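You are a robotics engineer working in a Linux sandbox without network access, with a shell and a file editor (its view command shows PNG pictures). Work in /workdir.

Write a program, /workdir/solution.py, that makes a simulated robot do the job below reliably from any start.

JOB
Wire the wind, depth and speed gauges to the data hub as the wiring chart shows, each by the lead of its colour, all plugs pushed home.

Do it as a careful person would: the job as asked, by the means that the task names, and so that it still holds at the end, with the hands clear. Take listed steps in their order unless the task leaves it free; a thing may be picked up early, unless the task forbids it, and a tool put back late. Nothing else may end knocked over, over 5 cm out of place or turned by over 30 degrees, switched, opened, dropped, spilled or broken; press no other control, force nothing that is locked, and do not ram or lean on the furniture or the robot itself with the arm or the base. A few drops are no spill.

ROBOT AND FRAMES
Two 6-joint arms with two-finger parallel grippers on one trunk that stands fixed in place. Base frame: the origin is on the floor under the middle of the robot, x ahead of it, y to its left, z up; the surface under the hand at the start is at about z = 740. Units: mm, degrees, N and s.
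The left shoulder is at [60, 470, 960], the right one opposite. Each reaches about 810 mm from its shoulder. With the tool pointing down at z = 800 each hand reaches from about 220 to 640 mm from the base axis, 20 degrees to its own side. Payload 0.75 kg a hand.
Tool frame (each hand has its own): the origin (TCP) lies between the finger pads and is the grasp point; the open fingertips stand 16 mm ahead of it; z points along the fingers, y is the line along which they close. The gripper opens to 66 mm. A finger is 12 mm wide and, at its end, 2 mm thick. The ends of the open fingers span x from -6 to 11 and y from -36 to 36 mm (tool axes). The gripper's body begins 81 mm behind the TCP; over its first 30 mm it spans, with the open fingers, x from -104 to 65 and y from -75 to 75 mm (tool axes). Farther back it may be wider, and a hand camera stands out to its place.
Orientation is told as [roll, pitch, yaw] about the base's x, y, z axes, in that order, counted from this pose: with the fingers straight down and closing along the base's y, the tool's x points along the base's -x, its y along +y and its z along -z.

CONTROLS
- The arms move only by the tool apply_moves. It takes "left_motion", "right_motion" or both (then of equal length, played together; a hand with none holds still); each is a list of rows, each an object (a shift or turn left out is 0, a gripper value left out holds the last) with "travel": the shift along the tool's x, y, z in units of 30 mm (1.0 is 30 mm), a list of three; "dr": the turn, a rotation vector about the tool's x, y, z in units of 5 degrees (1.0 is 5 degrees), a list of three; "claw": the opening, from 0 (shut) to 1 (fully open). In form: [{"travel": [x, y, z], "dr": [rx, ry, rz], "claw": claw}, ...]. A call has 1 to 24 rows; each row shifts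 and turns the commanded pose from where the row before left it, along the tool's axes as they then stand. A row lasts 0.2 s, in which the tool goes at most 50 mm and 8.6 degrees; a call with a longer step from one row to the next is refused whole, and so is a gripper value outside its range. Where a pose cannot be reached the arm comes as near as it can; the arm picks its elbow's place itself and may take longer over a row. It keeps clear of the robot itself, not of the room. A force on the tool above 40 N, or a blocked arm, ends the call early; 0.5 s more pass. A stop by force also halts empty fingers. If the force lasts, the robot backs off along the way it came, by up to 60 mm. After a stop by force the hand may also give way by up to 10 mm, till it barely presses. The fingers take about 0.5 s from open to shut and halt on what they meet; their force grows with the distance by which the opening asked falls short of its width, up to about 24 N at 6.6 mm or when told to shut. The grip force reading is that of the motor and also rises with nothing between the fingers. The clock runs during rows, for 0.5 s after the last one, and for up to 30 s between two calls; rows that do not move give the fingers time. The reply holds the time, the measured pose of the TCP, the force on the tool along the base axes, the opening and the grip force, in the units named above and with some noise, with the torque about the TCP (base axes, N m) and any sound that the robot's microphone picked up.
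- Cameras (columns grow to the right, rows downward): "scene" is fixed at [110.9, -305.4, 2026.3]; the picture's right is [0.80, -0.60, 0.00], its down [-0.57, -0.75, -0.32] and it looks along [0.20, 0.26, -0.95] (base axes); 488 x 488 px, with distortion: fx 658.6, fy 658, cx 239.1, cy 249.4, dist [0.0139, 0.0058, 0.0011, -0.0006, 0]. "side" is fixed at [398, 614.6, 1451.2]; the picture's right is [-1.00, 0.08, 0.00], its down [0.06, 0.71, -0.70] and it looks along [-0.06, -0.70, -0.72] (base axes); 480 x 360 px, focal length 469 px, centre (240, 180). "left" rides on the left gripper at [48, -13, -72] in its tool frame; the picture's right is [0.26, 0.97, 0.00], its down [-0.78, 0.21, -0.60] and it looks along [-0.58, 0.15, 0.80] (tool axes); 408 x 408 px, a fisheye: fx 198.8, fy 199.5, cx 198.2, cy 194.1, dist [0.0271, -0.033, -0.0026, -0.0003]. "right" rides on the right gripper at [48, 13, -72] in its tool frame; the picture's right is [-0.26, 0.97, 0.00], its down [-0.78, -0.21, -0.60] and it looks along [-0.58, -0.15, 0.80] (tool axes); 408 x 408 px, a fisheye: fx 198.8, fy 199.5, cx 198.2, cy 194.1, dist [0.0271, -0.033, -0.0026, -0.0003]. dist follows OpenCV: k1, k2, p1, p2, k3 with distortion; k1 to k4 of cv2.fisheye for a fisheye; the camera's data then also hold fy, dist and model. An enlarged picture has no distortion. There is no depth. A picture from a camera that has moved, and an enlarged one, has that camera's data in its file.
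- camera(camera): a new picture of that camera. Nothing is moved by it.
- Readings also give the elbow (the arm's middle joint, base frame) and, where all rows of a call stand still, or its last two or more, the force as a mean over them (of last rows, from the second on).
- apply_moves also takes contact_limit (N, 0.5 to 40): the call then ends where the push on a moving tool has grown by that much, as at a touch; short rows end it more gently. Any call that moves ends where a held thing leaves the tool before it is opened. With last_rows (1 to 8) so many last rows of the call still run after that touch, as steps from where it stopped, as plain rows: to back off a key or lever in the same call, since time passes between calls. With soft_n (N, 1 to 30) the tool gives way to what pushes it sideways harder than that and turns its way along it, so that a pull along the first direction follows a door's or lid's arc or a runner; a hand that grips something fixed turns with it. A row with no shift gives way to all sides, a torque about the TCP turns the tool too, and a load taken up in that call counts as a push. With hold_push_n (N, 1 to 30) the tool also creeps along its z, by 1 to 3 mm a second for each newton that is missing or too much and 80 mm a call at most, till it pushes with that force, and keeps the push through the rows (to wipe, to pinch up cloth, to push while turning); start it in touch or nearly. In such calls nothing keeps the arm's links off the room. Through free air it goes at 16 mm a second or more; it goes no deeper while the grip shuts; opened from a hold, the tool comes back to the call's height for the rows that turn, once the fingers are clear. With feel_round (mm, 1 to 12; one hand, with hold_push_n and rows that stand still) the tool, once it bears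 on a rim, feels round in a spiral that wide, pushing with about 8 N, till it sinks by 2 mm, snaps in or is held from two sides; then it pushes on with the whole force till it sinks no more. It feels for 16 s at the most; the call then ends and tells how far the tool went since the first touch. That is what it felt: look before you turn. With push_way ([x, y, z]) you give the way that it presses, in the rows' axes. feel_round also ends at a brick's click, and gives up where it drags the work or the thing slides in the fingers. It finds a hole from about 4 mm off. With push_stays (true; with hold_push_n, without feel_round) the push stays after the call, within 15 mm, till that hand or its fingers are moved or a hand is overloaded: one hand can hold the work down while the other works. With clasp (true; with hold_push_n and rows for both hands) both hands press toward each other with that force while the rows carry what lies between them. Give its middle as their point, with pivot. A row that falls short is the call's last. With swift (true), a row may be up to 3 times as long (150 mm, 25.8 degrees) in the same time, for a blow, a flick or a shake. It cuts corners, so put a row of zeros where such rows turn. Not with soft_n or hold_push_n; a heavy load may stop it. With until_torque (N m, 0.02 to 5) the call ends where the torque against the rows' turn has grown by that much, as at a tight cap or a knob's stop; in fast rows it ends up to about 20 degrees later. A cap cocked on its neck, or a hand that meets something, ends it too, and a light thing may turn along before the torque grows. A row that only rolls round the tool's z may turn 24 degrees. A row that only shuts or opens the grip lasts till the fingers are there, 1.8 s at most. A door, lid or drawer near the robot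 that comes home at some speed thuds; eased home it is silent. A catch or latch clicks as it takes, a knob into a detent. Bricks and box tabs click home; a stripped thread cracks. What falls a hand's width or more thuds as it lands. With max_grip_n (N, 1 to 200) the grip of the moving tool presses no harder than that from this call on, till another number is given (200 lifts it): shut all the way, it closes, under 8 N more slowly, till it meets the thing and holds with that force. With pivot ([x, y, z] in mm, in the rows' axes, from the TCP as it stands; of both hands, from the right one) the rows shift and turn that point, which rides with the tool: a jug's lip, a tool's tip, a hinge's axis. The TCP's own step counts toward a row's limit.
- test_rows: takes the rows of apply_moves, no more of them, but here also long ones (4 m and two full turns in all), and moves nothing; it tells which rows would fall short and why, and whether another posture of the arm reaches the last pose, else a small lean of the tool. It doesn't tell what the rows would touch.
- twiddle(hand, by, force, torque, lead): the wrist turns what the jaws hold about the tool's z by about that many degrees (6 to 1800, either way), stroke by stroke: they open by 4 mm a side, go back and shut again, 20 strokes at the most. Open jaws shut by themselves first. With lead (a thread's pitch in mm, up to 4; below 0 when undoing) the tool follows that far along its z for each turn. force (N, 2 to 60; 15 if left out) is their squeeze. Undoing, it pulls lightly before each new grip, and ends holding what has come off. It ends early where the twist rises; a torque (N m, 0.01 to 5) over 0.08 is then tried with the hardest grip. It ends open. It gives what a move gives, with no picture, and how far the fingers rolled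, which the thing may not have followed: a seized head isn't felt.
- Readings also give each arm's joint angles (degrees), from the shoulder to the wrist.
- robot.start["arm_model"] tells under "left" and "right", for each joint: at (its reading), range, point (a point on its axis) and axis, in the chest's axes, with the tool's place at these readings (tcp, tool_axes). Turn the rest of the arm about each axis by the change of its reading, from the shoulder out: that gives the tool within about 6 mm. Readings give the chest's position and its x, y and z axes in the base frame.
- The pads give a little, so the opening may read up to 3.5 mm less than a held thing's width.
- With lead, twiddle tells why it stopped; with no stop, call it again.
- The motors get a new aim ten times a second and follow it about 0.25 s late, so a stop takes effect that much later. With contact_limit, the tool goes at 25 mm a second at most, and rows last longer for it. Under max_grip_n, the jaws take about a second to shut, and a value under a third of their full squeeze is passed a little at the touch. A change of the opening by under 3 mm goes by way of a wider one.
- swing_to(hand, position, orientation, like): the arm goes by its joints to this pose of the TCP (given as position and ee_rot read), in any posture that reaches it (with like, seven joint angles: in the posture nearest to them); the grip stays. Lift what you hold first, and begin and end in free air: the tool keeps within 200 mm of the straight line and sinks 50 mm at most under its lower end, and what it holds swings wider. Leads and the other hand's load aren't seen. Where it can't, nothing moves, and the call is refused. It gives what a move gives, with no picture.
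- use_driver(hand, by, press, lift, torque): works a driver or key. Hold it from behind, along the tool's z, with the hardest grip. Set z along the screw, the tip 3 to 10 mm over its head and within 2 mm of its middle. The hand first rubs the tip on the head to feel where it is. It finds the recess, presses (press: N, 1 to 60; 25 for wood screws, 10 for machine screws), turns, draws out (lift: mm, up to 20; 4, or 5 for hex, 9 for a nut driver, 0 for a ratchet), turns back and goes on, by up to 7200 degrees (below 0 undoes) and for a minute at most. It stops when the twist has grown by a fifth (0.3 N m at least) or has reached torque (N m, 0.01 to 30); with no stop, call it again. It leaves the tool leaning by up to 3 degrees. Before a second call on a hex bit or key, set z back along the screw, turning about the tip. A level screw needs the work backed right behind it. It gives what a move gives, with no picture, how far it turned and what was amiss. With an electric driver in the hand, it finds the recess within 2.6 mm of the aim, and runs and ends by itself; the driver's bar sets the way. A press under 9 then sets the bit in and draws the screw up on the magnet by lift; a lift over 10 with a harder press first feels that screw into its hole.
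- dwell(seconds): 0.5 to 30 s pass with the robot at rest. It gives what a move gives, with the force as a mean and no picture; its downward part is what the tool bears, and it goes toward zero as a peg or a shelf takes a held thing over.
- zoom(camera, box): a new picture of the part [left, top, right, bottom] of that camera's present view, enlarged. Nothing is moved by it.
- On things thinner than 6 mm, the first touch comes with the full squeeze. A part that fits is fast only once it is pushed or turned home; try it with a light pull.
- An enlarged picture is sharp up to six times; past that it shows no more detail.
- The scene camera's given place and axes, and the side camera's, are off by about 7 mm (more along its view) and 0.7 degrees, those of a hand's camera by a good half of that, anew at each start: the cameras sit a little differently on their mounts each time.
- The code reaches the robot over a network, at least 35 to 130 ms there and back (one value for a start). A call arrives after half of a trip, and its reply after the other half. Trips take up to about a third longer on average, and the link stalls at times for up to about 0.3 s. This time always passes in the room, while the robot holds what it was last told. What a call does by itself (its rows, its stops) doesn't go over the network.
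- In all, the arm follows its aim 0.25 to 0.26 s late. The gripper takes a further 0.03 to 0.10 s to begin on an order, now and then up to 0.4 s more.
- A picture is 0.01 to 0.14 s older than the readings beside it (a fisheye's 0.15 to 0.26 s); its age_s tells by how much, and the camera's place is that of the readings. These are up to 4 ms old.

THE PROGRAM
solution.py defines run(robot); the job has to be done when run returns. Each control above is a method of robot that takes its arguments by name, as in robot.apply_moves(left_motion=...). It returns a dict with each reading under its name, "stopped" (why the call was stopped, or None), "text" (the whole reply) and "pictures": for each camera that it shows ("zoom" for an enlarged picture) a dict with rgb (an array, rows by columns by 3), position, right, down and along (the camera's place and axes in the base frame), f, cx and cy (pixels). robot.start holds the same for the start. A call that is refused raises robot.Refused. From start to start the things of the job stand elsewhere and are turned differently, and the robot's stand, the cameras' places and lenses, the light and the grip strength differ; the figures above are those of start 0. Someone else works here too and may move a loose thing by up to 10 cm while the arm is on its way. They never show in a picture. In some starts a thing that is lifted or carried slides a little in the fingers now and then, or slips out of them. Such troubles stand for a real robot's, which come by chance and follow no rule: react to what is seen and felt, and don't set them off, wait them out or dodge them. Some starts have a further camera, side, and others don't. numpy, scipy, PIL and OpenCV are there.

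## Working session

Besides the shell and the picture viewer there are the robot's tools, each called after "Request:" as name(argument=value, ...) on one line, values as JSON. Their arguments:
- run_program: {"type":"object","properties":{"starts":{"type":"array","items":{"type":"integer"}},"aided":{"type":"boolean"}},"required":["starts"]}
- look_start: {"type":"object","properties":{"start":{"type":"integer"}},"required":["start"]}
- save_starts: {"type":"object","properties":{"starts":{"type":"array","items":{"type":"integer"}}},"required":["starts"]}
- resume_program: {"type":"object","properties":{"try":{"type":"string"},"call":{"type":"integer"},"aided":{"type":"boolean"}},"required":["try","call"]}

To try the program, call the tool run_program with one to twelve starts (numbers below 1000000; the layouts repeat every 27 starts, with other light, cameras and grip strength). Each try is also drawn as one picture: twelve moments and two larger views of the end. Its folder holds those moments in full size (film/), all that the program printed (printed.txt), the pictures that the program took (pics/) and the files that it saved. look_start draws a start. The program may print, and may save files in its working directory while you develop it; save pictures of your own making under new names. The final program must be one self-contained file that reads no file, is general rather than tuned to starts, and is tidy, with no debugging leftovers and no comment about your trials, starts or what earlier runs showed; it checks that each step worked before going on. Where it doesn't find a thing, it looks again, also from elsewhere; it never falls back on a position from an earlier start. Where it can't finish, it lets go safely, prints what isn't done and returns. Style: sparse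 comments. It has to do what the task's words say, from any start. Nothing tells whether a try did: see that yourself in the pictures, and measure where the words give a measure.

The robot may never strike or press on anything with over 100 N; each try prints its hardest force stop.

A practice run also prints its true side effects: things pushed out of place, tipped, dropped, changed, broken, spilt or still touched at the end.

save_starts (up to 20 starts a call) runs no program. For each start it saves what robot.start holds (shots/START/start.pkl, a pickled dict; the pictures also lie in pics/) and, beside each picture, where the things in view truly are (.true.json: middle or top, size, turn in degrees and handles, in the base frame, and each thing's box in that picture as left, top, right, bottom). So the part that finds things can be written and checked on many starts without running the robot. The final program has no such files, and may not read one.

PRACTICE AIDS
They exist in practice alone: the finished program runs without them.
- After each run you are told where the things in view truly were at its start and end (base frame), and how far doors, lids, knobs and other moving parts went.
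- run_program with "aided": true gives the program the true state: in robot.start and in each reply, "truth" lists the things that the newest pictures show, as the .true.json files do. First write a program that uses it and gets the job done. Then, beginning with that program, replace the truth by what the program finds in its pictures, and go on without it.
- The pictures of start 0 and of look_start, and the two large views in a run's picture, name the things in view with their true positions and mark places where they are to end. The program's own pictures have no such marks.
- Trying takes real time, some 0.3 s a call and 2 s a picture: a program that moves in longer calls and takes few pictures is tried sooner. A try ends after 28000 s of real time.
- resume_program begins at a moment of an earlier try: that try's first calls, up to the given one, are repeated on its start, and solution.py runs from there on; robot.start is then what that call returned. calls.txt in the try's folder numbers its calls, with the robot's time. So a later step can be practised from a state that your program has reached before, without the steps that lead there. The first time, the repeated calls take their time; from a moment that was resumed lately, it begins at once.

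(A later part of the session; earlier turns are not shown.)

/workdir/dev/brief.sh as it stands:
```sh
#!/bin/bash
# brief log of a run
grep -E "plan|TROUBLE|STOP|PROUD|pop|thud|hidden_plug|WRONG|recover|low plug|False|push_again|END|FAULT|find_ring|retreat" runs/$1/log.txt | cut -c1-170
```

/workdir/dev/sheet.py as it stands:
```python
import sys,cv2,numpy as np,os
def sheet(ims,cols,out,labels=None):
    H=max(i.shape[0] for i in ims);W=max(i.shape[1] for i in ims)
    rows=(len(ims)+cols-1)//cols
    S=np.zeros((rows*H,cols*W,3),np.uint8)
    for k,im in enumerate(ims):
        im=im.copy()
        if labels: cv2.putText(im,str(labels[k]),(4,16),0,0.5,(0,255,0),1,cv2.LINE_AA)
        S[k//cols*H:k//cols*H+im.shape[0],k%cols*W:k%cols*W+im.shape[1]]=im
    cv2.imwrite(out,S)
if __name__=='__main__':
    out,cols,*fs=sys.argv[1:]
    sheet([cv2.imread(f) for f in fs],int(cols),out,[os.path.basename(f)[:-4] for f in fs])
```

Request:
run_program(starts=[0,1,2,6,9,11])

```text
start 0: the program ran to its end; ended at 925 s after 561 calls; force stops 6, the hardest at 43 N; side effects: none; picture: runs/030_start0/film.png
truly, at the start (base frame, mm): yellow lead middle [297.0, 165.0, 744.0]; yellow plug middle [406.0, 237.0, 748.0], turned -74.0 degrees; yellow plug middle [409.0, 141.0, 748.0], turned -77.0 degrees; red lead middle [295.0, 62.0, 744.0]; red plug middle [407.0, 59.0, 748.0], turned -118.0 degrees; red plug middle [386.0, -33.0, 748.0], turned -118.0 degrees; blue lead middle [332.0, -235.0, 743.0]; blue plug middle [412.0, -157.0, 748.0], turned -58.0 degrees; blue plug middle [462.0, -238.0, 748.0], turned -58.0 degrees; scrap tray middle [320.0, 335.0, 752.0], turned -90.0 degrees; new filter element middle [500.0, 328.0, 776.0], turned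 -90.0 degrees; red t-shirt middle [365.0, -409.0, 767.0], its own corners (two of the hem, then the upper outer ends) [[393.0, -422.0, 746.0], [404.0, -399.0, 746.0], [354.0, -317.0, 745.0], [458.0, -485.0, 745.0]], the middle of its top edge [351.0, -453.0, 745.0], 25% lying open; washing basket middle [488.0, -398.0, 765.0], turned -90.0 degrees; yellow t-shirt middle [593.0, -392.0, 778.0], its own corners (two of the hem, then the upper outer ends) [[610.0, -370.0, 745.0], [602.0, -421.0, 746.0], [630.0, -474.0, 745.0], [543.0, -344.0, 745.0]], the middle of its top edge [596.0, -421.0, 811.0], 18% lying open
truly, at the end (base frame, mm): yellow lead middle [410.0, 152.0, 745.0]; yellow plug middle [419.0, 271.0, 748.0], turned -29.0 degrees; yellow plug middle [507.0, 231.0, 748.0], turned -29.0 degrees; red lead middle [404.0, 39.0, 751.0]; red plug middle [508.0, -3.0, 781.0], turned -90.0 degrees; red plug middle [397.0, -88.0, 748.0], turned -176.0 degrees; blue lead middle [305.0, -231.0, 743.0]; blue plug middle [296.0, -92.0, 748.0], turned -9.0 degrees; blue plug middle [464.0, -239.0, 748.0], turned -69.0 degrees; tee bolt middle [419.0, 557.0, 807.0], turned -140.0 degrees; red t-shirt middle [365.0, -409.0, 767.0], its own corners (two of the hem, then the upper outer ends) [[393.0, -422.0, 746.0], [404.0, -399.0, 746.0], [354.0, -317.0, 745.0], [458.0, -485.0, 745.0]], the middle of its top edge [351.0, -453.0, 745.0], 25% lying open; clogged filter element middle [305.0, 535.0, 776.0], turned -90.0 degrees; washing basket middle [488.0, -398.0, 765.0], turned -90.0 degrees; scrap tray middle [320.0, 335.0, 752.0], turned -90.0 degrees; new filter element middle [500.0, 328.0, 776.0], turned -90.0 degrees; yellow t-shirt middle [593.0, -392.0, 778.0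], its own corners (two of the hem, then the upper outer ends) [[610.0, -370.0, 745.0], [602.0, -421.0, 746.0], [630.0, -474.0, 745.0], [543.0, -344.0, 745.0]], the middle of its top edge [596.0, -421.0, 811.0], 18% lying open
Not done: the blue lead isn't home in its gauge.
Not done: the yellow lead isn't home in its gauge.
Not done: the red lead isn't home in its gauge.
Not done: the yellow lead isn't home in the hub.
Not done: the blue lead isn't home in the hub.
calls 561 troubles 35

start 1: the program ran to its end; ended at 1365 s after 1008 calls; force stops 0; side effects: blue data lead a on the floor; blue data lead b on the floor; picture: runs/030_start1/film.png
truly, at the start (base frame, mm): yellow lead middle [342.0, 185.0, 743.0]; yellow plug middle [463.0, 201.0, 748.0], turned -106.0 degrees; yellow plug middle [437.0, 109.0, 748.0], turned -106.0 degrees; red lead middle [293.0, -47.0, 743.0]; red plug middle [388.0, 31.0, 748.0], turned -73.0 degrees; red plug middle [415.0, -61.0, 748.0], turned -73.0 degrees; blue lead middle [276.0, -209.0, 743.0]; blue plug middle [353.0, -112.0, 748.0], turned -61.0 degrees; blue plug middle [399.0, -197.0, 748.0], turned -61.0 degrees; scrap tray middle [320.0, 335.0, 752.0], turned -90.0 degrees; new filter element middle [500.0, 328.0, 776.0], turned -90.0 degrees; red t-shirt middle [365.0, -409.0, 767.0], its own corners (two of the hem, then the upper outer ends) [[393.0, -422.0, 746.0], [404.0, -399.0, 746.0], [354.0, -317.0, 745.0], [458.0, -485.0, 745.0]], the middle of its top edge [351.0, -453.0, 745.0], 25% lying open; washing basket middle [488.0, -398.0, 765.0], turned -90.0 degrees; yellow t-shirt middle [593.0, -392.0, 778.0], its own corners (two of the hem, then the upper outer ends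) [[610.0, -370.0, 745.0], [602.0, -421.0, 746.0], [630.0, -474.0, 745.0], [543.0, -344.0, 745.0]], the middle of its top edge [596.0, -421.0, 811.0], 18% lying open
truly, at the end (base frame, mm): yellow lead middle [288.0, 149.0, 743.0]; yellow plug middle [416.0, 104.0, 748.0], turned -124.0 degrees; yellow plug middle [288.0, 15.0, 748.0], turned -160.0 degrees; red lead middle [404.0, -94.0, 761.0]; red plug middle [507.0, -2.0, 783.0], turned -90.0 degrees; red plug middle [508.0, -185.0, 782.0], turned -90.0 degrees; blue lead middle [175.0, -428.0, 3.0]; blue plug middle [208.0, -583.0, 8.0], turned 177.0 degrees; blue plug middle [25.0, -435.0, 8.0], turned 119.0 degrees; tee bolt middle [419.0, 557.0, 807.0], turned -140.0 degrees; red t-shirt middle [365.0, -409.0, 767.0], its own corners (two of the hem, then the upper outer ends) [[393.0, -422.0, 746.0], [404.0, -399.0, 746.0], [354.0, -317.0, 745.0], [458.0, -485.0, 745.0]], the middle of its top edge [351.0, -453.0, 745.0], 25% lying open; clogged filter element middle [305.0, 535.0, 776.0], turned -90.0 degrees; washing basket middle [488.0, -398.0, 765.0], turned -90.0 degrees; scrap tray middle [320.0, 335.0, 752.0], turned -90.0 degrees; new filter element middle [500.0, 328.0, 776.0], turned -90.0 degrees; filter lid middle [520.0, 662.0, 776.0], turned -90.0 degrees
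Not done: the blue lead isn't home in its gauge.
Not done: the yellow lead isn't home in its gauge.
Not done: the yellow lead isn't home in the hub.
Not done: the blue lead isn't home in the hub.
calls 1008 troubles 30

start 2: the program ran to its end; ended at 1051 s after 667 calls; force stops 0; side effects: none; picture: runs/030_start2/film.png
truly, at the start (base frame, mm): yellow lead middle [273.0, 159.0, 743.0]; yellow plug middle [395.0, 171.0, 748.0], turned -107.0 degrees; yellow plug middle [366.0, 80.0, 748.0], turned -107.0 degrees; red lead middle [301.0, 14.0, 743.0]; red plug middle [424.0, 18.0, 748.0], turned -111.0 degrees; red plug middle [389.0, -72.0, 748.0], turned -111.0 degrees; blue lead middle [365.0, -135.0, 743.0]; blue plug middle [479.0, -75.0, 748.0], turned -92.0 degrees; blue plug middle [476.0, -171.0, 748.0], turned -92.0 degrees; scrap tray middle [320.0, 335.0, 752.0], turned -90.0 degrees; new filter element middle [500.0, 328.0, 776.0], turned -90.0 degrees; red t-shirt middle [365.0, -409.0, 767.0], its own corners (two of the hem, then the upper outer ends) [[393.0, -422.0, 746.0], [404.0, -399.0, 746.0], [354.0, -317.0, 745.0], [458.0, -485.0, 745.0]], the middle of its top edge [351.0, -453.0, 745.0], 25% lying open; washing basket middle [488.0, -398.0, 765.0], turned -90.0 degrees
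truly, at the end (base frame, mm): yellow lead middle [343.0, 135.0, 754.0]; yellow plug middle [507.0, 107.0, 782.0], turned -89.0 degrees; yellow plug middle [278.0, 15.0, 749.0], turned -169.0 degrees; red lead middle [403.0, -93.0, 760.0]; red plug middle [508.0, -3.0, 782.0], turned -90.0 degrees; red plug middle [508.0, -185.0, 782.0], turned -90.0 degrees; blue lead middle [257.0, -227.0, 744.0]; blue plug middle [310.0, -166.0, 748.0], turned -81.0 degrees; blue plug middle [350.0, -209.0, 749.0], turned -112.0 degrees; tee bolt middle [419.0, 557.0, 807.0], turned -140.0 degrees; red t-shirt middle [365.0, -409.0, 767.0], its own corners (two of the hem, then the upper outer ends) [[393.0, -422.0, 746.0], [404.0, -399.0, 746.0], [354.0, -317.0, 745.0], [458.0, -485.0, 745.0]], the middle of its top edge [351.0, -453.0, 745.0], 26% lying open; clogged filter element middle [305.0, 535.0, 776.0], turned -90.0 degrees; scrap tray middle [320.0, 335.0, 752.0], turned -90.0 degrees; washing basket middle [488.0, -398.0, 765.0], turned -90.0 degrees; new filter element middle [500.0, 328.0, 776.0], turned -90.0 degrees; yellow t-shirt middle [593.0, -392.0, 778.0], its own corners (two of the hem, then the upper outer ends) [[610.0, -370.0, 745.0], [602.0, -421.0, 746.0], [630.0, -474.0, 745.0], [543.0, -344.0, 745.0]], the middle of its top edge [596.0, -421.0, 811.0], 18% lying open
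Not done: the blue lead isn't home in its gauge.
Not done: the yellow lead isn't home in its gauge.
Not done: the blue lead isn't home in the hub.
calls 667 troubles 20

start 6: the program ran to its end; ended at 951 s after 619 calls; force stops 0; side effects: none; picture: runs/030_start6/film.png
truly, at the start (base frame, mm): yellow lead middle [347.0, 316.0, 759.0]; yellow plug middle [466.0, 299.0, 748.0], turned -121.0 degrees; yellow plug middle [415.0, 217.0, 748.0], turned -121.0 degrees; red lead middle [307.0, 154.0, 743.0]; red plug middle [426.0, 125.0, 748.0], turned -127.0 degrees; red plug middle [369.0, 48.0, 748.0], turned -127.0 degrees; blue lead middle [338.0, -130.0, 743.0]; blue plug middle [438.0, -59.0, 748.0], turned -78.0 degrees; blue plug middle [459.0, -153.0, 748.0], turned -78.0 degrees; scrap tray middle [320.0, 385.0, 752.0], turned -90.0 degrees; new filter element middle [500.0, 378.0, 776.0], turned -90.0 degrees; red t-shirt middle [365.0, -359.0, 767.0], its own corners (two of the hem, then the upper outer ends) [[393.0, -372.0, 746.0], [404.0, -349.0, 746.0], [354.0, -267.0, 745.0], [458.0, -434.0, 745.0]], the middle of its top edge [351.0, -402.0, 745.0], 25% lying open
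truly, at the end (base frame, mm): yellow lead middle [404.0, 60.0, 768.0]; yellow plug middle [508.0, 158.0, 782.0], turned -90.0 degrees; yellow plug middle [507.0, -35.0, 781.0], turned -90.0 degrees; red lead middle [402.0, -44.0, 764.0]; red plug middle [508.0, 47.0, 782.0], turned -88.0 degrees; red plug middle [506.0, -134.0, 782.0], turned -92.0 degrees; blue lead middle [398.0, 171.0, 765.0]; blue plug middle [507.0, 240.0, 782.0], turned -90.0 degrees; blue plug middle [508.0, 103.0, 782.0], turned -90.0 degrees; clogged filter element middle [305.0, 585.0, 776.0], turned -90.0 degrees; red t-shirt middle [365.0, -359.0, 767.0], its own corners (two of the hem, then the upper outer ends) [[393.0, -372.0, 746.0], [404.0, -349.0, 746.0], [354.0, -267.0, 745.0], [458.0, -434.0, 745.0]], the middle of its top edge [351.0, -402.0, 745.0], 25% lying open; scrap tray middle [320.0, 385.0, 752.0], turned -90.0 degrees; new filter element middle [500.0, 378.0, 776.0], turned -90.0 degrees; washing basket middle [488.0, -348.0, 765.0], turned -90.0 degrees; yellow t-shirt middle [593.0, -341.0, 778.0], its own corners (two of the hem, then the upper outer ends) [[610.0, -319.0, 745.0], [602.0, -371.0, 746.0], [630.0, -424.0, 745.0], [543.0, -294.0, 745.0]], the middle of its top edge [596.0, -371.0, 811.0], 18% lying open; filter lid middle [520.0, 712.0, 776.0], turned -90.0 degrees
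calls 619 troubles 5

start 9: the program ran to its end; ended at 962 s after 570 calls; force stops 5, the hardest at 44 N; side effects: none; picture: runs/030_start9/film.png
truly, at the start (base frame, mm): yellow lead middle [279.0, 244.0, 743.0]; yellow plug middle [402.0, 241.0, 748.0], turned -115.0 degrees; yellow plug middle [361.0, 153.0, 748.0], turned -115.0 degrees; red lead middle [320.0, -40.0, 743.0]; red plug middle [386.0, 64.0, 748.0], turned -55.0 degrees; red plug middle [441.0, -15.0, 748.0], turned -55.0 degrees; blue lead middle [310.0, -170.0, 743.0]; blue plug middle [392.0, -80.0, 748.0], turned -65.0 degrees; blue plug middle [434.0, -166.0, 748.0], turned -64.0 degrees; red t-shirt middle [365.0, -359.0, 767.0], its own corners (two of the hem, then the upper outer ends) [[393.0, -372.0, 746.0], [404.0, -349.0, 746.0], [354.0, -267.0, 745.0], [458.0, -435.0, 745.0]], the middle of its top edge [351.0, -403.0, 745.0], 26% lying open; washing basket middle [488.0, -348.0, 765.0], turned -90.0 degrees; scrap tray middle [320.0, 385.0, 752.0], turned -90.0 degrees; new filter element middle [500.0, 378.0, 776.0], turned -90.0 degrees; yellow t-shirt middle [593.0, -342.0, 778.0], its own corners (two of the hem, then the upper outer ends) [[610.0, -320.0, 745.0], [602.0, -371.0, 746.0], [630.0, -424.0, 745.0], [543.0, -294.0, 745.0]], the middle of its top edge [596.0, -371.0, 811.0], 18% lying open
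truly, at the end (base frame, mm): yellow lead middle [279.0, 244.0, 743.0]; yellow plug middle [402.0, 241.0, 748.0], turned -115.0 degrees; yellow plug middle [361.0, 153.0, 748.0], turned -115.0 degrees; red lead middle [288.0, 29.0, 745.0]; red plug middle [433.0, 42.0, 748.0], turned -95.0 degrees; red plug middle [357.0, -32.0, 748.0], turned -119.0 degrees; blue lead middle [256.0, -112.0, 743.0]; blue plug middle [276.0, 46.0, 748.0], turned -27.0 degrees; blue plug middle [404.0, -190.0, 748.0], turned -105.0 degrees; tee bolt middle [419.0, 607.0, 807.0], turned -140.0 degrees; red t-shirt middle [366.0, -363.0, 767.0], its own corners (two of the hem, then the upper outer ends) [[394.0, -376.0, 746.0], [404.0, -353.0, 746.0], [354.0, -271.0, 745.0], [459.0, -438.0, 745.0]], the middle of its top edge [352.0, -407.0, 745.0], 26% lying open; clogged filter element middle [305.0, 585.0, 776.0], turned -90.0 degrees; scrap tray middle [320.0, 385.0, 752.0], turned -90.0 degrees; new filter element middle [500.0, 378.0, 776.0], turned -90.0 degrees; washing basket middle [489.0, -351.0, 765.0], turned -90.0 degrees; yellow t-shirt middle [594.0, -345.0, 778.0], its own corners (two of the hem, then the upper outer ends) [[610.0, -322.0, 745.0], [602.0, -374.0, 746.0], [631.0, -427.0, 745.0], [544.0, -297.0, 745.0]], the middle of its top edge [597.0, -374.0, 810.0], 19% lying open
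Not done: the blue lead isn't home in its gauge.
Not done: the yellow lead isn't home in its gauge.
Not done: the red lead isn't home in its gauge.
Not done: the yellow lead isn't home in the hub.
Not done: the blue lead isn't home in the hub.
Not done: the red lead isn't home in the hub.
calls 570 troubles 40

start 11: the program ran to its end; ended at 721 s after 500 calls; force stops 0; side effects: none; picture: runs/030_start11/film.png
truly, at the start (base frame, mm): yellow lead middle [329.0, 75.0, 744.0]; yellow plug middle [449.0, 102.0, 748.0], turned -104.0 degrees; yellow plug middle [430.0, 6.0, 748.0], turned -95.0 degrees; red lead middle [292.0, -23.0, 743.0]; red plug middle [388.0, 58.0, 748.0], turned -73.0 degrees; red plug middle [411.0, -36.0, 748.0], turned -75.0 degrees; blue lead middle [253.0, -178.0, 743.0]; blue plug middle [342.0, -93.0, 748.0], turned -69.0 degrees; blue plug middle [376.0, -183.0, 748.0], turned -69.0 degrees; red t-shirt middle [365.0, -409.0, 767.0], its own corners (two of the hem, then the upper outer ends) [[393.0, -422.0, 746.0], [404.0, -399.0, 746.0], [354.0, -317.0, 745.0], [458.0, -485.0, 745.0]], the middle of its top edge [351.0, -453.0, 745.0], 25% lying open; scrap tray middle [320.0, 335.0, 752.0], turned -90.0 degrees; washing basket middle [488.0, -398.0, 765.0], turned -90.0 degrees; new filter element middle [500.0, 328.0, 776.0], turned -90.0 degrees
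truly, at the end (base frame, mm): yellow lead middle [405.0, 8.0, 760.0]; yellow plug middle [508.0, 107.0, 782.0], turned -89.0 degrees; yellow plug middle [508.0, -85.0, 782.0], turned -89.0 degrees; red lead middle [403.0, -94.0, 761.0]; red plug middle [507.0, -3.0, 782.0], turned -90.0 degrees; red plug middle [508.0, -185.0, 782.0], turned -89.0 degrees; blue lead middle [399.0, 119.0, 767.0]; blue plug middle [508.0, 52.0, 782.0], turned 91.0 degrees; blue plug middle [508.0, 190.0, 782.0], turned 78.0 degrees; tee bolt middle [419.0, 557.0, 807.0], turned -140.0 degrees; clogged filter element middle [305.0, 535.0, 776.0], turned -90.0 degrees; red t-shirt middle [365.0, -409.0, 767.0], its own corners (two of the hem, then the upper outer ends) [[393.0, -422.0, 746.0], [404.0, -399.0, 746.0], [354.0, -317.0, 745.0], [458.0, -485.0, 745.0]], the middle of its top edge [351.0, -453.0, 745.0], 25% lying open; washing basket middle [488.0, -398.0, 765.0], turned -90.0 degrees; scrap tray middle [320.0, 335.0, 752.0], turned -90.0 degrees; new filter element middle [500.0, 328.0, 776.0], turned -90.0 degrees; filter lid middle [520.0, 662.0, 776.0], turned -90.0 degrees
calls 500 troubles 2
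```

```bash
cd /workdir; for s in 0 9; do echo == $s; bash dev/brief.sh 030_start$s | cut -c1-150 | head -42; done
```

```text
== 0
[ 38   49] plan blue (-114,-210 h30) -> 137.5: right pitch 0 ASIDE RELAY to (-230,-175 h75)
[ 55   83] plan red (-140,-86 h-30) -> -237.5: right pitch 25 roll 0
[ 65  103] FAULT drop
[ 71  112]    low plug share 0.15
[ 71  112] sight TROUBLE the red plug isn't in the fingers as it should be
[ 71  112] plug_in TROUBLE the red plug isn't in the fingers as it should be
[ 71  112] FAULT recover
[ 73  114] retreat [ 441.3 -204.7  851.1]
[ 76  118] plan red (-45,8 h30) -> -55.0: left pitch 25 roll -10
[103  165] plan red (-45,-238 h-30) -> -237.5: right pitch 25 roll 0
[112  184] FAULT shift 13
[116  187] find_ring shift [ 3.  16.3  1.8]
[120  189] find_ring shift [ 3.  16.3  1.8]
[124  191] find_ring shift [ 3.  16.3  1.8]
[128  192] find_ring shift [ 3.  16.3  1.8]
[129  194] plug_in TROUBLE the socket isn't clearly to be seen
[133  200] recover 
[136  204] plan red (-100,-255 h-0) -> -237.5: right pitch 16 roll 0
[149  224] find_ring shift [ 3.  16.3  1.8]
[153  226] find_ring shift [ 3.  16.3  1.8]
[157  227] find_ring shift [ 3.  16.3  1.8]
[161  229] find_ring shift [ 3.  16.3  1.8]
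[162  230] plug_in TROUBLE the socket isn't clearly to be seen
[166  237] recover 
[169  240] plan red (-64,-263 h-30) -> -237.5: right pitch 25 roll 0
[182  260] find_ring shift [ 3.  16.3  1.8]
[186  262] find_ring shift [ 3.  16.3  1.8]
[190  263] find_ring shift [ 3.  16.3  1.8]
[194  265] find_ring shift [ 3.  16.3  1.8]
[195  266] plug_in TROUBLE the socket isn't clearly to be seen
[199  273] recover 
[202  277] plan red (-76,-259 h-30) -> -237.5: right pitch 25 roll 0
[215  297] find_ring shift [ 3.  16.3  1.8]
[219  299] find_ring shift [ 3.  16.3  1.8]
[223  300] find_ring shift [ 3.  16.9 22.5]
[227  302] find_ring shift [ 3.  16.9 22.5]
[228  304] plug_in TROUBLE the socket isn't clearly to be seen
[229  307]    STOP stopped in row 12 (right hand): the force on the tool passed its limit at 42 N (the readings are from after the stop); the commande
[229  307] recover TROUBLE the right hand was stopped: stopped in row 12 (right hand): the force on the tool passed its limit at 42 N (the readings ar
[231  310] retreat [ 411.9 -202.6  847. ]
[234  313] plan red (-72,-255 h-30) -> -237.5: right pitch 25 roll 0
[238  325]    low plug share 0.38
== 9
[ 38   48] plan blue (-134,-184 h22) -> 137.5: right pitch 15 ASIDE RELAY to (-230,-40 h75)
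[ 56   85] plan red (-85,-119 h30) -> -237.5: right pitch 25 roll 0
[ 66  105] FAULT shift 13
[ 70  109] find_ring shift [-8.5 28.4 18. ]
[ 74  111] find_ring shift [-8.5 32.5 37.3]
[ 78  113] find_ring shift [-8.5 45.  46.1]
[ 82  115] find_ring shift [-8.5 43.5 45.8]
[ 83  117] plug_in TROUBLE the socket isn't clearly to be seen
[ 84  120]    STOP stopped in row 11 (right hand): the force on the tool passed its limit at 44 N (the readings are from after the stop); the commande
[ 84  120] recover TROUBLE the right hand was stopped: stopped in row 11 (right hand): the force on the tool passed its limit at 44 N (the readings ar
[ 86  122] retreat [ 412.8 -150.1  871.1]
[ 89  126] plan red (-139,-40 h37) -> -55.0: left pitch 25 roll 0
[115  170] plan red (-84,-271 h-45) -> -237.5: right pitch 25 roll 0
[118  183]    STOP stopped in row 6 (right hand): the force on the tool passed its limit at 44 N (the readings are from after the stop); the commanded
[118  183] locate TROUBLE the right hand was stopped: stopped in row 6 (right hand): the force on the tool passed its limit at 44 N (the readings are 
[118  183] pick TROUBLE the right hand was stopped: stopped in row 6 (right hand): the force on the tool passed its limit at 44 N (the readings are fr
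[121  187] recover 
[124  192] plan red (-72,-262 h-38) -> -237.5: right pitch 25 roll 0
[127  203]    STOP stopped in row 4 (right hand): the force on the tool passed its limit at 40 N (the readings are from after the stop); the commanded
[127  203] locate TROUBLE the right hand was stopped: stopped in row 4 (right hand): the force on the tool passed its limit at 40 N (the readings are 
[127  203] pick TROUBLE the right hand was stopped: stopped in row 4 (right hand): the force on the tool passed its limit at 40 N (the readings are fr
[130  207] recover 
[133  211] plan red (-60,-250 h-38) -> -237.5: right pitch 15 CABLE41 cost 35 open 16 RELAY to (-153,-180 h-37)
[135  220] locate_cable TROUBLE the red cable isn't where it was
[135  220] pick TROUBLE the red cable isn't where it was
[138  224] recover 
[141  228] plan red (-59,-248 h-38) -> -237.5: right pitch 15 CABLE81 cost 40 open 16 RELAY to (-164,-130 h-48)
[143  237] locate_cable TROUBLE the red cable isn't where it was
[143  237] pick TROUBLE the red cable isn't where it was
[146  240] recover 
[149  245] plan red (-58,-249 h-38) -> -237.5: left pitch 25 CABLE81 cost 40 open 16 RELAY to (-186,-159 h-35)
[167  279] take_stock b:(-121,-292 h-15) r:(-119,-205 h-38) y:(-124,139 h-23)(-164,51 h-23) gaps {-55.0: -0.0} z1718 False
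[188  295] look_down TROUBLE the right hand doesn't see the gauges clearly
[210  312] look_down TROUBLE the right hand doesn't see the gauges clearly
[211  317] plan red (-119,-205 h-38) -> -237.5: left pitch 25 RELAY to (-120,-205 h-60)
[230  347] take_stock b:(-121,-292 h-15) r:(-120,-204 h-53) y:(-124,139 h-23)(-164,51 h-23) gaps {-55.0: 0.0} z1718 False
[251  365] look_down TROUBLE the right hand doesn't see the gauges clearly
[274  388] plan red (-127,-199 h-53) -> -237.5: right pitch 25 roll 0
[278  399]    low plug share 0.21
[278  399] locate TROUBLE the red plug isn't clearly to be seen
[278  399] pick TROUBLE the red plug isn't clearly to be seen
[281  402] recover 
```

```bash
cd /workdir; for s in 1 2 6 11; do echo == $s; bash dev/brief.sh 030_start$s | grep -v -E "recover $|pick TROUBLE" | cut -c1-135 | head -44; done
```

```text
== 1
[ 38   50] plan blue (-174,-165 h30) -> 137.5: right pitch 15 ASIDE RELAY to (-230,5 h75)
[ 56   86] plan blue (-125,-248 h0) -> 0.0: right pitch 15 ASIDE RELAY to (-190,-265 h-30)
[ 73  116] plan red (-110,-114 h15) -> -237.5: right pitch 25 roll 0
[102  163] plan red (-135,-23 h53) -> -55.0: right pitch 25 roll 10
[112  184] FAULT shift 13
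[116  189] find_ring shift [-10.1  11.9   1.4]
[120  190] find_ring shift [-10.1  11.9   1.4]
[124  192] find_ring shift [-10.2  12.9   0.7]
[128  193] find_ring shift [-10.2  12.9   0.7]
[129  195] plug_in TROUBLE the socket isn't clearly to be seen
[136  207] plan red (-92,-69 h38) -> -55.0: right pitch 25 roll 5
[146  227] FAULT drop
[152  234]    low plug share 0.16
[152  234] sight TROUBLE the red plug isn't in the fingers as it should be
[152  234] plug_in TROUBLE the red plug isn't in the fingers as it should be
[152  234] FAULT recover
[154  237] retreat [429.7 -36.6 848.2]
[157  242] plan red (-59,-72 h23) -> -55.0: right pitch 15 RELAY to (-100,5 h45)
[176  276] plan red (-101,-18 h45) -> -55.0: left pitch 16 roll -20
[190  299] find_ring shift [-24.1 -15.8  11.2]
[204  315] enter False [0. 0.] [-5.8 -5.2 -6.6]
[220  338] enter False [0. 0.] [-0.2 -3.9  0.8]
[248  381] plan yellow (-86,56 h-15) -> -137.5: left pitch 15 RELAY to (-160,-40 h-45)
[265  413] plan yellow (-159,-38 h-45) -> -137.5: right pitch 25 roll 0
[268  422] locate TROUBLE the yellow plug has moved out of reach
[274  431] plan yellow (-159,-38 h-45) -> -137.5: right pitch 25 roll 0
[277  440] locate TROUBLE the yellow plug has moved out of reach
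[283  449] plan yellow (-159,-38 h-45) -> -137.5: left pitch 15 RELAY to (-200,-70 h-75)
[301  481] plan yellow (-196,-68 h-75) -> -137.5: right pitch 25 roll 0
[315  503] find_ring shift [-10.2  12.9   0.7]
[319  505] find_ring shift [-10.2  12.9   0.7]
[323  507] find_ring shift [-10.2  12.9   0.7]
[327  508] find_ring shift [-10.2  12.9   0.7]
[328  510] plug_in TROUBLE the socket isn't clearly to be seen
[335  521] plan yellow (-99,-154 h-7) -> -137.5: right pitch 25 roll 0
[348  540] find_ring shift [-10.2  12.9   0.7]
[352  542] find_ring shift [-10.2  12.9   0.7]
[356  543] find_ring shift [-10.2  12.9   0.7]
[360  545] find_ring shift [-10.2  12.9   0.7]
[361  546] plug_in TROUBLE the socket isn't clearly to be seen
[368  558] plan yellow (-99,-151 h-7) -> -137.5: right pitch 25 roll 0
[381  576] find_ring shift [-10.2  18.3  21.4]
[385  579] find_ring shift [-10.2  18.3  21.4]
[389  580] find_ring shift [-10.2  18.3  21.4]
== 2
[ 38   49] plan blue (-46,-128 h0) -> 137.5: right pitch 15 ASIDE RELAY to (-230,-145 h90)
[ 57   90] plan blue (-51,-224 h23) -> 0.0: right pitch 15 ASIDE RELAY to (-190,-265 h15)
[ 74  123] plan red (-136,-124 h-22) -> -237.5: right pitch 25 roll 0
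[101  169] plan red (-100,-41 h30) -> -55.0: left pitch 25 roll -10
[111  189] FAULT drop
[117  197]    low plug share 0.03
[117  197] sight TROUBLE the red plug isn't in the fingers as it should be
[117  197] plug_in TROUBLE the red plug isn't in the fingers as it should be
[117  197] FAULT recover
[119  200] retreat [449.6  33.  844.7]
[122  204] plan blue (-200,-139 h45) -> 137.5: right pitch 0 ASIDE CABLE41 cost 35 open 16 RELAY to (-258,-257 h64)
[138  237] plan red (-58,-51 h38) -> -55.0: right pitch 25 roll 10
[166  284] plan yellow (-159,28 h-15) -> -137.5: left pitch 15 RELAY to (-200,-70 h-60)
[183  314] plan yellow (-196,-64 h-52) -> -137.5: right pitch 25 roll 0
[193  331] FAULT shift 13
[197  336] find_ring shift [ 3.6 30.5  4.2]
[201  337] find_ring shift [ 3.1 32.7  5.9]
[205  339] find_ring shift [ 3.1 32.7  5.9]
[209  340] find_ring shift [ 3.1 32.7  5.9]
[210  342] plug_in TROUBLE the socket isn't clearly to be seen
[217  354] plan yellow (-125,109 h60) -> 55.0: left pitch 25 roll 0
[236  384] FAULT half pushed
[244  395] FAULT hide yellow
[244  395] take_stock b:(-175,-260 h-22)(-215,-219 h8) gaps {-237.5: 0.0, 55.0: 6.2, -55.0: -0.2} z1727 False PROUD
[266  414] FAULT hide yellow
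[266  414] take_stock b:(-218,-218 h8)(-176,-260 h-22) gaps {-237.5: 0.5, 55.0: 5.4, -55.0: -0.0} z1176 False PROUD
[288  432] FAULT hide yellow
[288  432] take_stock b:(-178,-260 h-22)(-218,-218 h8) gaps {-237.5: 0.8, 55.0: 6.1, -55.0: 0.3} z1212 False PROUD
[303  455] push_again 
[306  459] FAULT hide yellow
[306  459] take_stock b:(-175,-260 h-22)(-215,-219 h8) gaps {-237.5: 0.1, 55.0: 0.4, -55.0: -0.3} z1727 False
[328  479] FAULT hide yellow
[328  479] take_stock b:(-218,-218 h8)(-176,-260 h-22) gaps {-237.5: 0.5, 55.0: 0.1, -55.0: 0.3} z1175 False
[350  497] FAULT hide yellow
[350  497] take_stock b:(-178,-260 h-22)(-218,-218 h8) gaps {-237.5: 0.8, 55.0: -0.2, -55.0: 0.2} z1212 False
[350  497] hidden_plug yellow ['(-118,-136 h-36)']
[350  497] plan yellow (-118,-136 h-36) -> -137.5: left pitch 15 CABLE41 cost 35 open 16 RELAY to (-248,5 h-47)
[367  528] plan yellow (-206,-49 h-60) -> -137.5: right pitch 25 roll 0
[383  551] find_ring shift [ 3.1 36.7 23.8]
[387  553] find_ring shift [ 3.1 36.7 23.8]
[391  555] find_ring shift [ 3.1 36.7 23.8]
[395  556] find_ring shift [ 3.1 36.7 23.8]
[396  557] plug_in TROUBLE the socket isn't clearly to be seen
[403  569] plan yellow (-89,-155 h-37) -> -137.5: left pitch 15 CABLE111 cost 43 open 16 RELAY to (-197,-11 h-53)
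== 6
[ 38   48] plan blue (-87,-161 h15) -> 137.5: right pitch 15 ASIDE RELAY to (-230,-100 h75)
[ 55   84] plan blue (-67,-255 h15) -> 0.0: right pitch 15 ASIDE RELAY to (-190,-265 h-0)
[ 72  117] plan red (-156,-53 h-38) -> -237.5: left pitch 25 RELAY to (-120,-175 h-60)
[ 90  153] plan red (-117,-170 h-53) -> -237.5: right pitch 25 roll 0
[122  205] plan red (-90,11 h52) -> -55.0: left pitch 25 roll 0
[154  259] plan yellow (-109,115 h-30) -> -137.5: left pitch 15 RELAY to (-110,-160 h-45)
[173  293] plan yellow (-66,176 h52) -> 55.0: left pitch 25 roll 0
[202  335] enter False [0. 0.] [-0.3 -3.3  0.4]
[210  345] FAULT half pushed
[218  357] FAULT hide yellow
[218  357] take_stock b:(-192,-264 h-0)(-214,-124 h22) gaps {-237.5: -0.4, 55.0: 4.4, -55.0: -0.4} z1727 False PROUD
[240  377] FAULT hide yellow
[240  377] take_stock b:(-192,-265 h-0)(-214,-123 h22) gaps {-237.5: -1.1, 55.0: 4.1, -55.0: -0.5} z1177 False PROUD
[262  396] FAULT hide yellow
[262  396] take_stock b:(-214,-123 h22)(-192,-265 h-0) gaps {-237.5: -0.8, 55.0: 4.3, -55.0: -0.2} z1210 False PROUD
[276  417] push_again 
[279  421] FAULT hide yellow
[279  421] take_stock b:(-192,-264 h-0)(-214,-124 h22) gaps {-237.5: -0.3, 55.0: -0.5, -55.0: -0.4} z1727 False
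[301  440] FAULT hide yellow
[301  440] take_stock b:(-192,-265 h-0)(-214,-123 h22) gaps {-237.5: -1.2, 55.0: -0.7, -55.0: -0.4} z1176 False
[323  459] FAULT hide yellow
[323  459] take_stock b:(-214,-123 h22)(-192,-265 h-0) gaps {-237.5: -0.8, 55.0: -0.3, -55.0: -0.4} z1211 False
[323  459] hidden_plug yellow ['(-117,-139 h-48)']
[323  459] plan yellow (-117,-139 h-48) -> -137.5: left pitch 15 CABLE41 cost 35 open 16 RELAY to (-176,-2 h-67)
[340  488] plan yellow (-151,-56 h-68) -> -137.5: left pitch 25 roll -25
[349  505] FAULT drop
[355  516]    low plug share 0.04
[355  516] sight TROUBLE the yellow plug isn't in the fingers as it should be
[355  516] plug_in TROUBLE the yellow plug isn't in the fingers as it should be
[355  516] FAULT recover
[357  518] retreat [449.9  -4.2 844.5]
[360  524] plan yellow (-66,-148 h-45) -> -137.5: left pitch 25 RELAY to (-70,-130 h-15)
[379  556] plan yellow (-69,-129 h-30) -> -137.5: left pitch 25 RELAY to (-220,-190 h-90)
[398  593] plan yellow (-155,-148 h-68) -> -137.5: left pitch 15 CABLE41 cost 35 open 16 RELAY to (-178,-30 h-79)
[415  625] plan yellow (-166,-69 h-75) -> -137.5: left pitch 25 RELAY to (-180,-220 h-75)
[434  659] plan yellow (-172,-215 h-83) -> -137.5: right pitch 25 roll 0
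[443  677] FAULT shift 13
[448  684] find_ring shift [7.9 9.2 0.1]
[452  686] find_ring shift [7.9 9.2 0.1]
[456  687] find_ring shift [ 8.2 10.9 -0.6]
[460  689] find_ring shift [ 8.5 12.  -1.9]
[461  690] plug_in TROUBLE the socket isn't clearly to be seen
[468  702] plan yellow (-94,-158 h-23) -> -137.5: left pitch 15 CABLE91 cost 41 open 16 RELAY to (-177,28 h-66)
[485  734] plan yellow (-136,-100 h-45) -> -137.5: right pitch 16 roll 5
== 11
[ 38   52] plan red (-115,-89 h15) -> -237.5: right pitch 15 ASIDE RELAY to (-70,-190 h-15)
[ 56   87] plan red (-138,5 h15) -> -55.0: left pitch 15 ASIDE RELAY to (-240,-70 h75)
[ 74  124] plan yellow (-159,0 h30) -> 55.0: left pitch 25 roll 0
[ 83  144] FAULT shift 13
[ 87  147] find_ring shift [-6.8 -9.7  0.6]
[104  172] plan yellow (-108,-89 h-30) -> -137.5: right pitch 25 roll 0
[133  221] plan blue (-150,-235 h22) -> 0.0: right pitch 15 RELAY to (-210,50 h45)
[152  257] plan blue (-214,53 h60) -> 137.5: left pitch 25 roll 0
[164  278]    low plug share 0.63
[167  281]    low plug share 0.6
[171  288] enter False [0. 0.] [ 1.3 -0.5 -0.4]
[177  294]    low plug share 0.6
[185  304] FAULT half pushed
[193  317] FAULT hide blue
[193  317] take_stock r:(-81,-185 h7)(-195,10 h60) gaps {137.5: 4.8, -137.5: 0.4, 55.0: 0.1} z2085 False PROUD
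[215  339] FAULT hide blue
[215  339] take_stock r:(-78,-184 h15)(-195,11 h60) gaps {137.5: 4.3, -137.5: -0.5, 55.0: -0.5} z1170 False PROUD
[237  359] FAULT hide blue
[237  359] take_stock r:(-80,-184 h15)(-195,11 h60) gaps {137.5: 4.5, -137.5: 0.1, 55.0: -0.5} z1203 False PROUD
[251  381] push_again 
[254  385] FAULT hide blue
[254  385] take_stock r:(-81,-185 h7)(-195,11 h60) gaps {137.5: 0.1, -137.5: 0.4, 55.0: 0.1} z2085 False
[276  406] FAULT hide blue
[276  406] take_stock r:(-79,-184 h15)(-195,11 h60) gaps {137.5: -0.7, -137.5: -0.3, 55.0: -0.5} z1171 False
[298  426] FAULT hide blue
[298  426] take_stock r:(-194,13 h60)(-80,-184 h15) gaps {137.5: -0.4, -137.5: -0.1, 55.0: -0.3} z1203 False
[298  426] plan red (-194,13 h60) -> -55.0: left pitch 15 ASIDE cost 2 open 27 RELAY to (-250,-10 h75)
[316  456] FAULT hide blue
[316  456] take_stock r:(-81,-184 h7)(-245,-9 h75) gaps {137.5: 0.1, -137.5: 0.5, 55.0: 0.1} z2085 False
[338  477] FAULT hide blue
[338  477] take_stock r:(-79,-184 h7)(-246,-7 h75) gaps {137.5: -0.7, -137.5: -0.3, 55.0: -0.5} z1171 False
[360  497] FAULT hide blue
[360  497] take_stock r:(-245,-7 h75)(-79,-184 h7) gaps {137.5: -0.7, -137.5: 0.0, 55.0: -0.6} z1202 False
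[360  497] hidden_plug blue ['(-187,-117 h-84)']
[360  497] plan blue (-187,-117 h-84) -> 0.0: left pitch 15 CABLE41 cost 35 open 16 RELAY to (-204,46 h-84)
[377  529] plan blue (-199,-12 h-83) -> 0.0: left pitch 25 roll 0
[399  563] enter False [0. 0.] [ 2.  -1.9 -2.7]
[405  568]    low plug share 0.57
[408  571]    low plug share 0.63
[422  596] plan red (-245,-9 h75) -> -55.0: left pitch 25 roll -10
[432  613] FAULT drop
[438  623]    low plug share 0.05
[438  623] sight TROUBLE the red plug isn't in the fingers as it should be
[438  623] plug_in TROUBLE the red plug isn't in the fingers as it should be
```

```bash
cd /workdir; grep -c "sight ring 0\.[0-2]" runs/02[6-9]*/log.txt | grep -v ":0"; python3 dev/sheet.py tmp/a.png 4 $(ls runs/030_start0/dbg/115_*panel* runs/030_start9/dbg/069_*panel* runs/030_start1/dbg/115_*panel* runs/030_start2/dbg/196_*panel* runs/030_start6/dbg/447_*panel* runs/030_start11/dbg/086_*panel*); grep -A3 "FAULT shift" runs/030*/log.txt | cut -c1-190
```

```text
runs/027_start10/log.txt:6
runs/027_start12/log.txt:6
runs/027_start13/log.txt:11
runs/027_start161/log.txt:6
runs/027_start182/log.txt:7
runs/027_start3/log.txt:8
runs/027_start4/log.txt:6
runs/027_start7/log.txt:6
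runs/028_start22/log.txt:1
runs/030_start0/log.txt:[112  184] FAULT shift 13
runs/030_start0/log.txt-[115  187] sight ring 0.09 tip [-37.3  -1.    1.5] apex [-18.7   0.3  -3. ] pitch 14.3 shift [ 3.  16.3  1.8] tilt [-2.9 -0.8  5.1]
runs/030_start0/log.txt-[116  187] find_ring shift [ 3.  16.3  1.8]
runs/030_start0/log.txt-[119  189] sight ring 0.12 tip [-35.4   0.2  -1.4] apex [-19.3   0.3  -2.5] pitch 14.1 shift [ 3.  16.3  1.8] tilt [-2.9 -0.8  5.1]
--
runs/030_start1/log.txt:[112  184] FAULT shift 13
runs/030_start1/log.txt-[115  189] sight ring 0.09 tip [-33.6   1.4  -0.5] apex [-22.3   0.4  -7.4] pitch 25.2 shift [-10.1  11.9   1.4] tilt [-1.7 -2.8  3.4]
runs/030_start1/log.txt-[116  189] find_ring shift [-10.1  11.9   1.4]
runs/030_start1/log.txt-[119  190] sight ring 0.08 tip [-35.2   1.4  -1.7] apex [-22.4   0.1  -8.1] pitch 25.2 shift [-10.1  11.9   1.4] tilt [-1.7 -2.8  3.4]
--
runs/030_start11/log.txt:[ 83  144] FAULT shift 13
runs/030_start11/log.txt-[ 86  147] sight ring 0.12 tip [-34.1  -0.4   1.6] apex [-20.2   0.3  -6.9] pitch 25.4 shift [-6.7 -0.4  5.1] tilt [-0.1 -1.3 -0.9]
runs/030_start11/log.txt-[ 87  147] find_ring shift [-6.8 -9.7  0.6]
runs/030_start11/log.txt-[ 90  149] sight ring 1.00 tip [-35.   -1.5  -1.9] apex [-20.    0.6  -6.8] pitch 25.2 shift [ -6.9 -10.7   0.7] tilt [ 0.8 -1.5 -0.4]
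--
runs/030_start2/log.txt:[193  331] FAULT shift 13
runs/030_start2/log.txt-[196  336] sight ring 0.09 tip [-35.3  -1.5  -1.1] apex [-20.6   0.2  -6.7] pitch 24.0 shift [ 3.6 30.5  4.2] tilt [ 0.6 -1.8  1.7]
runs/030_start2/log.txt-[197  336] find_ring shift [ 3.6 30.5  4.2]
runs/030_start2/log.txt-[200  337] sight ring 0.14 tip [-36.4   3.2   0.3] apex [-20.3   0.3  -6.9] pitch 24.1 shift [ 3.1 32.7  5.9] tilt [ 0.7 -2.6  1.4]
--
runs/030_start6/log.txt:[443  677] FAULT shift 13
runs/030_start6/log.txt-[447  684] sight ring 0.11 tip [-33.   -0.8  -2.7] apex [-20.2   0.4  -6.1] pitch 33.1 shift [7.9 9.2 0.1] tilt [ 2.3  1.3 -4.5]
runs/030_start6/log.txt-[448  684] find_ring shift [7.9 9.2 0.1]
runs/030_start6/log.txt-[451  686] sight ring 0.12 tip [-35.7   1.5  -2.2] apex [-20.2   0.6  -6.3] pitch 33.2 shift [7.9 9.2 0.1] tilt [ 2.3  1.3 -4.5]
--
runs/030_start9/log.txt:[ 66  105] FAULT shift 13
runs/030_start9/log.txt-[ 69  109] sight ring 0.11 tip [-34.1   2.1   1.8] apex [-20.5   0.2  -6.4] pitch 26.5 shift [-8.5 25.  -2. ] tilt [-1.4 -0.2  3.5]
runs/030_start9/log.txt-[ 70  109] find_ring shift [-8.5 28.4 18. ]
runs/030_start9/log.txt-[ 73  111] sight ring 0.14 tip [-32.3   1.2  -0.5] apex [-20.3   0.2  -6.4] pitch 26.7 shift [-8.5 28.4 18. ] tilt [-1.4 -0.2  3.5]
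```

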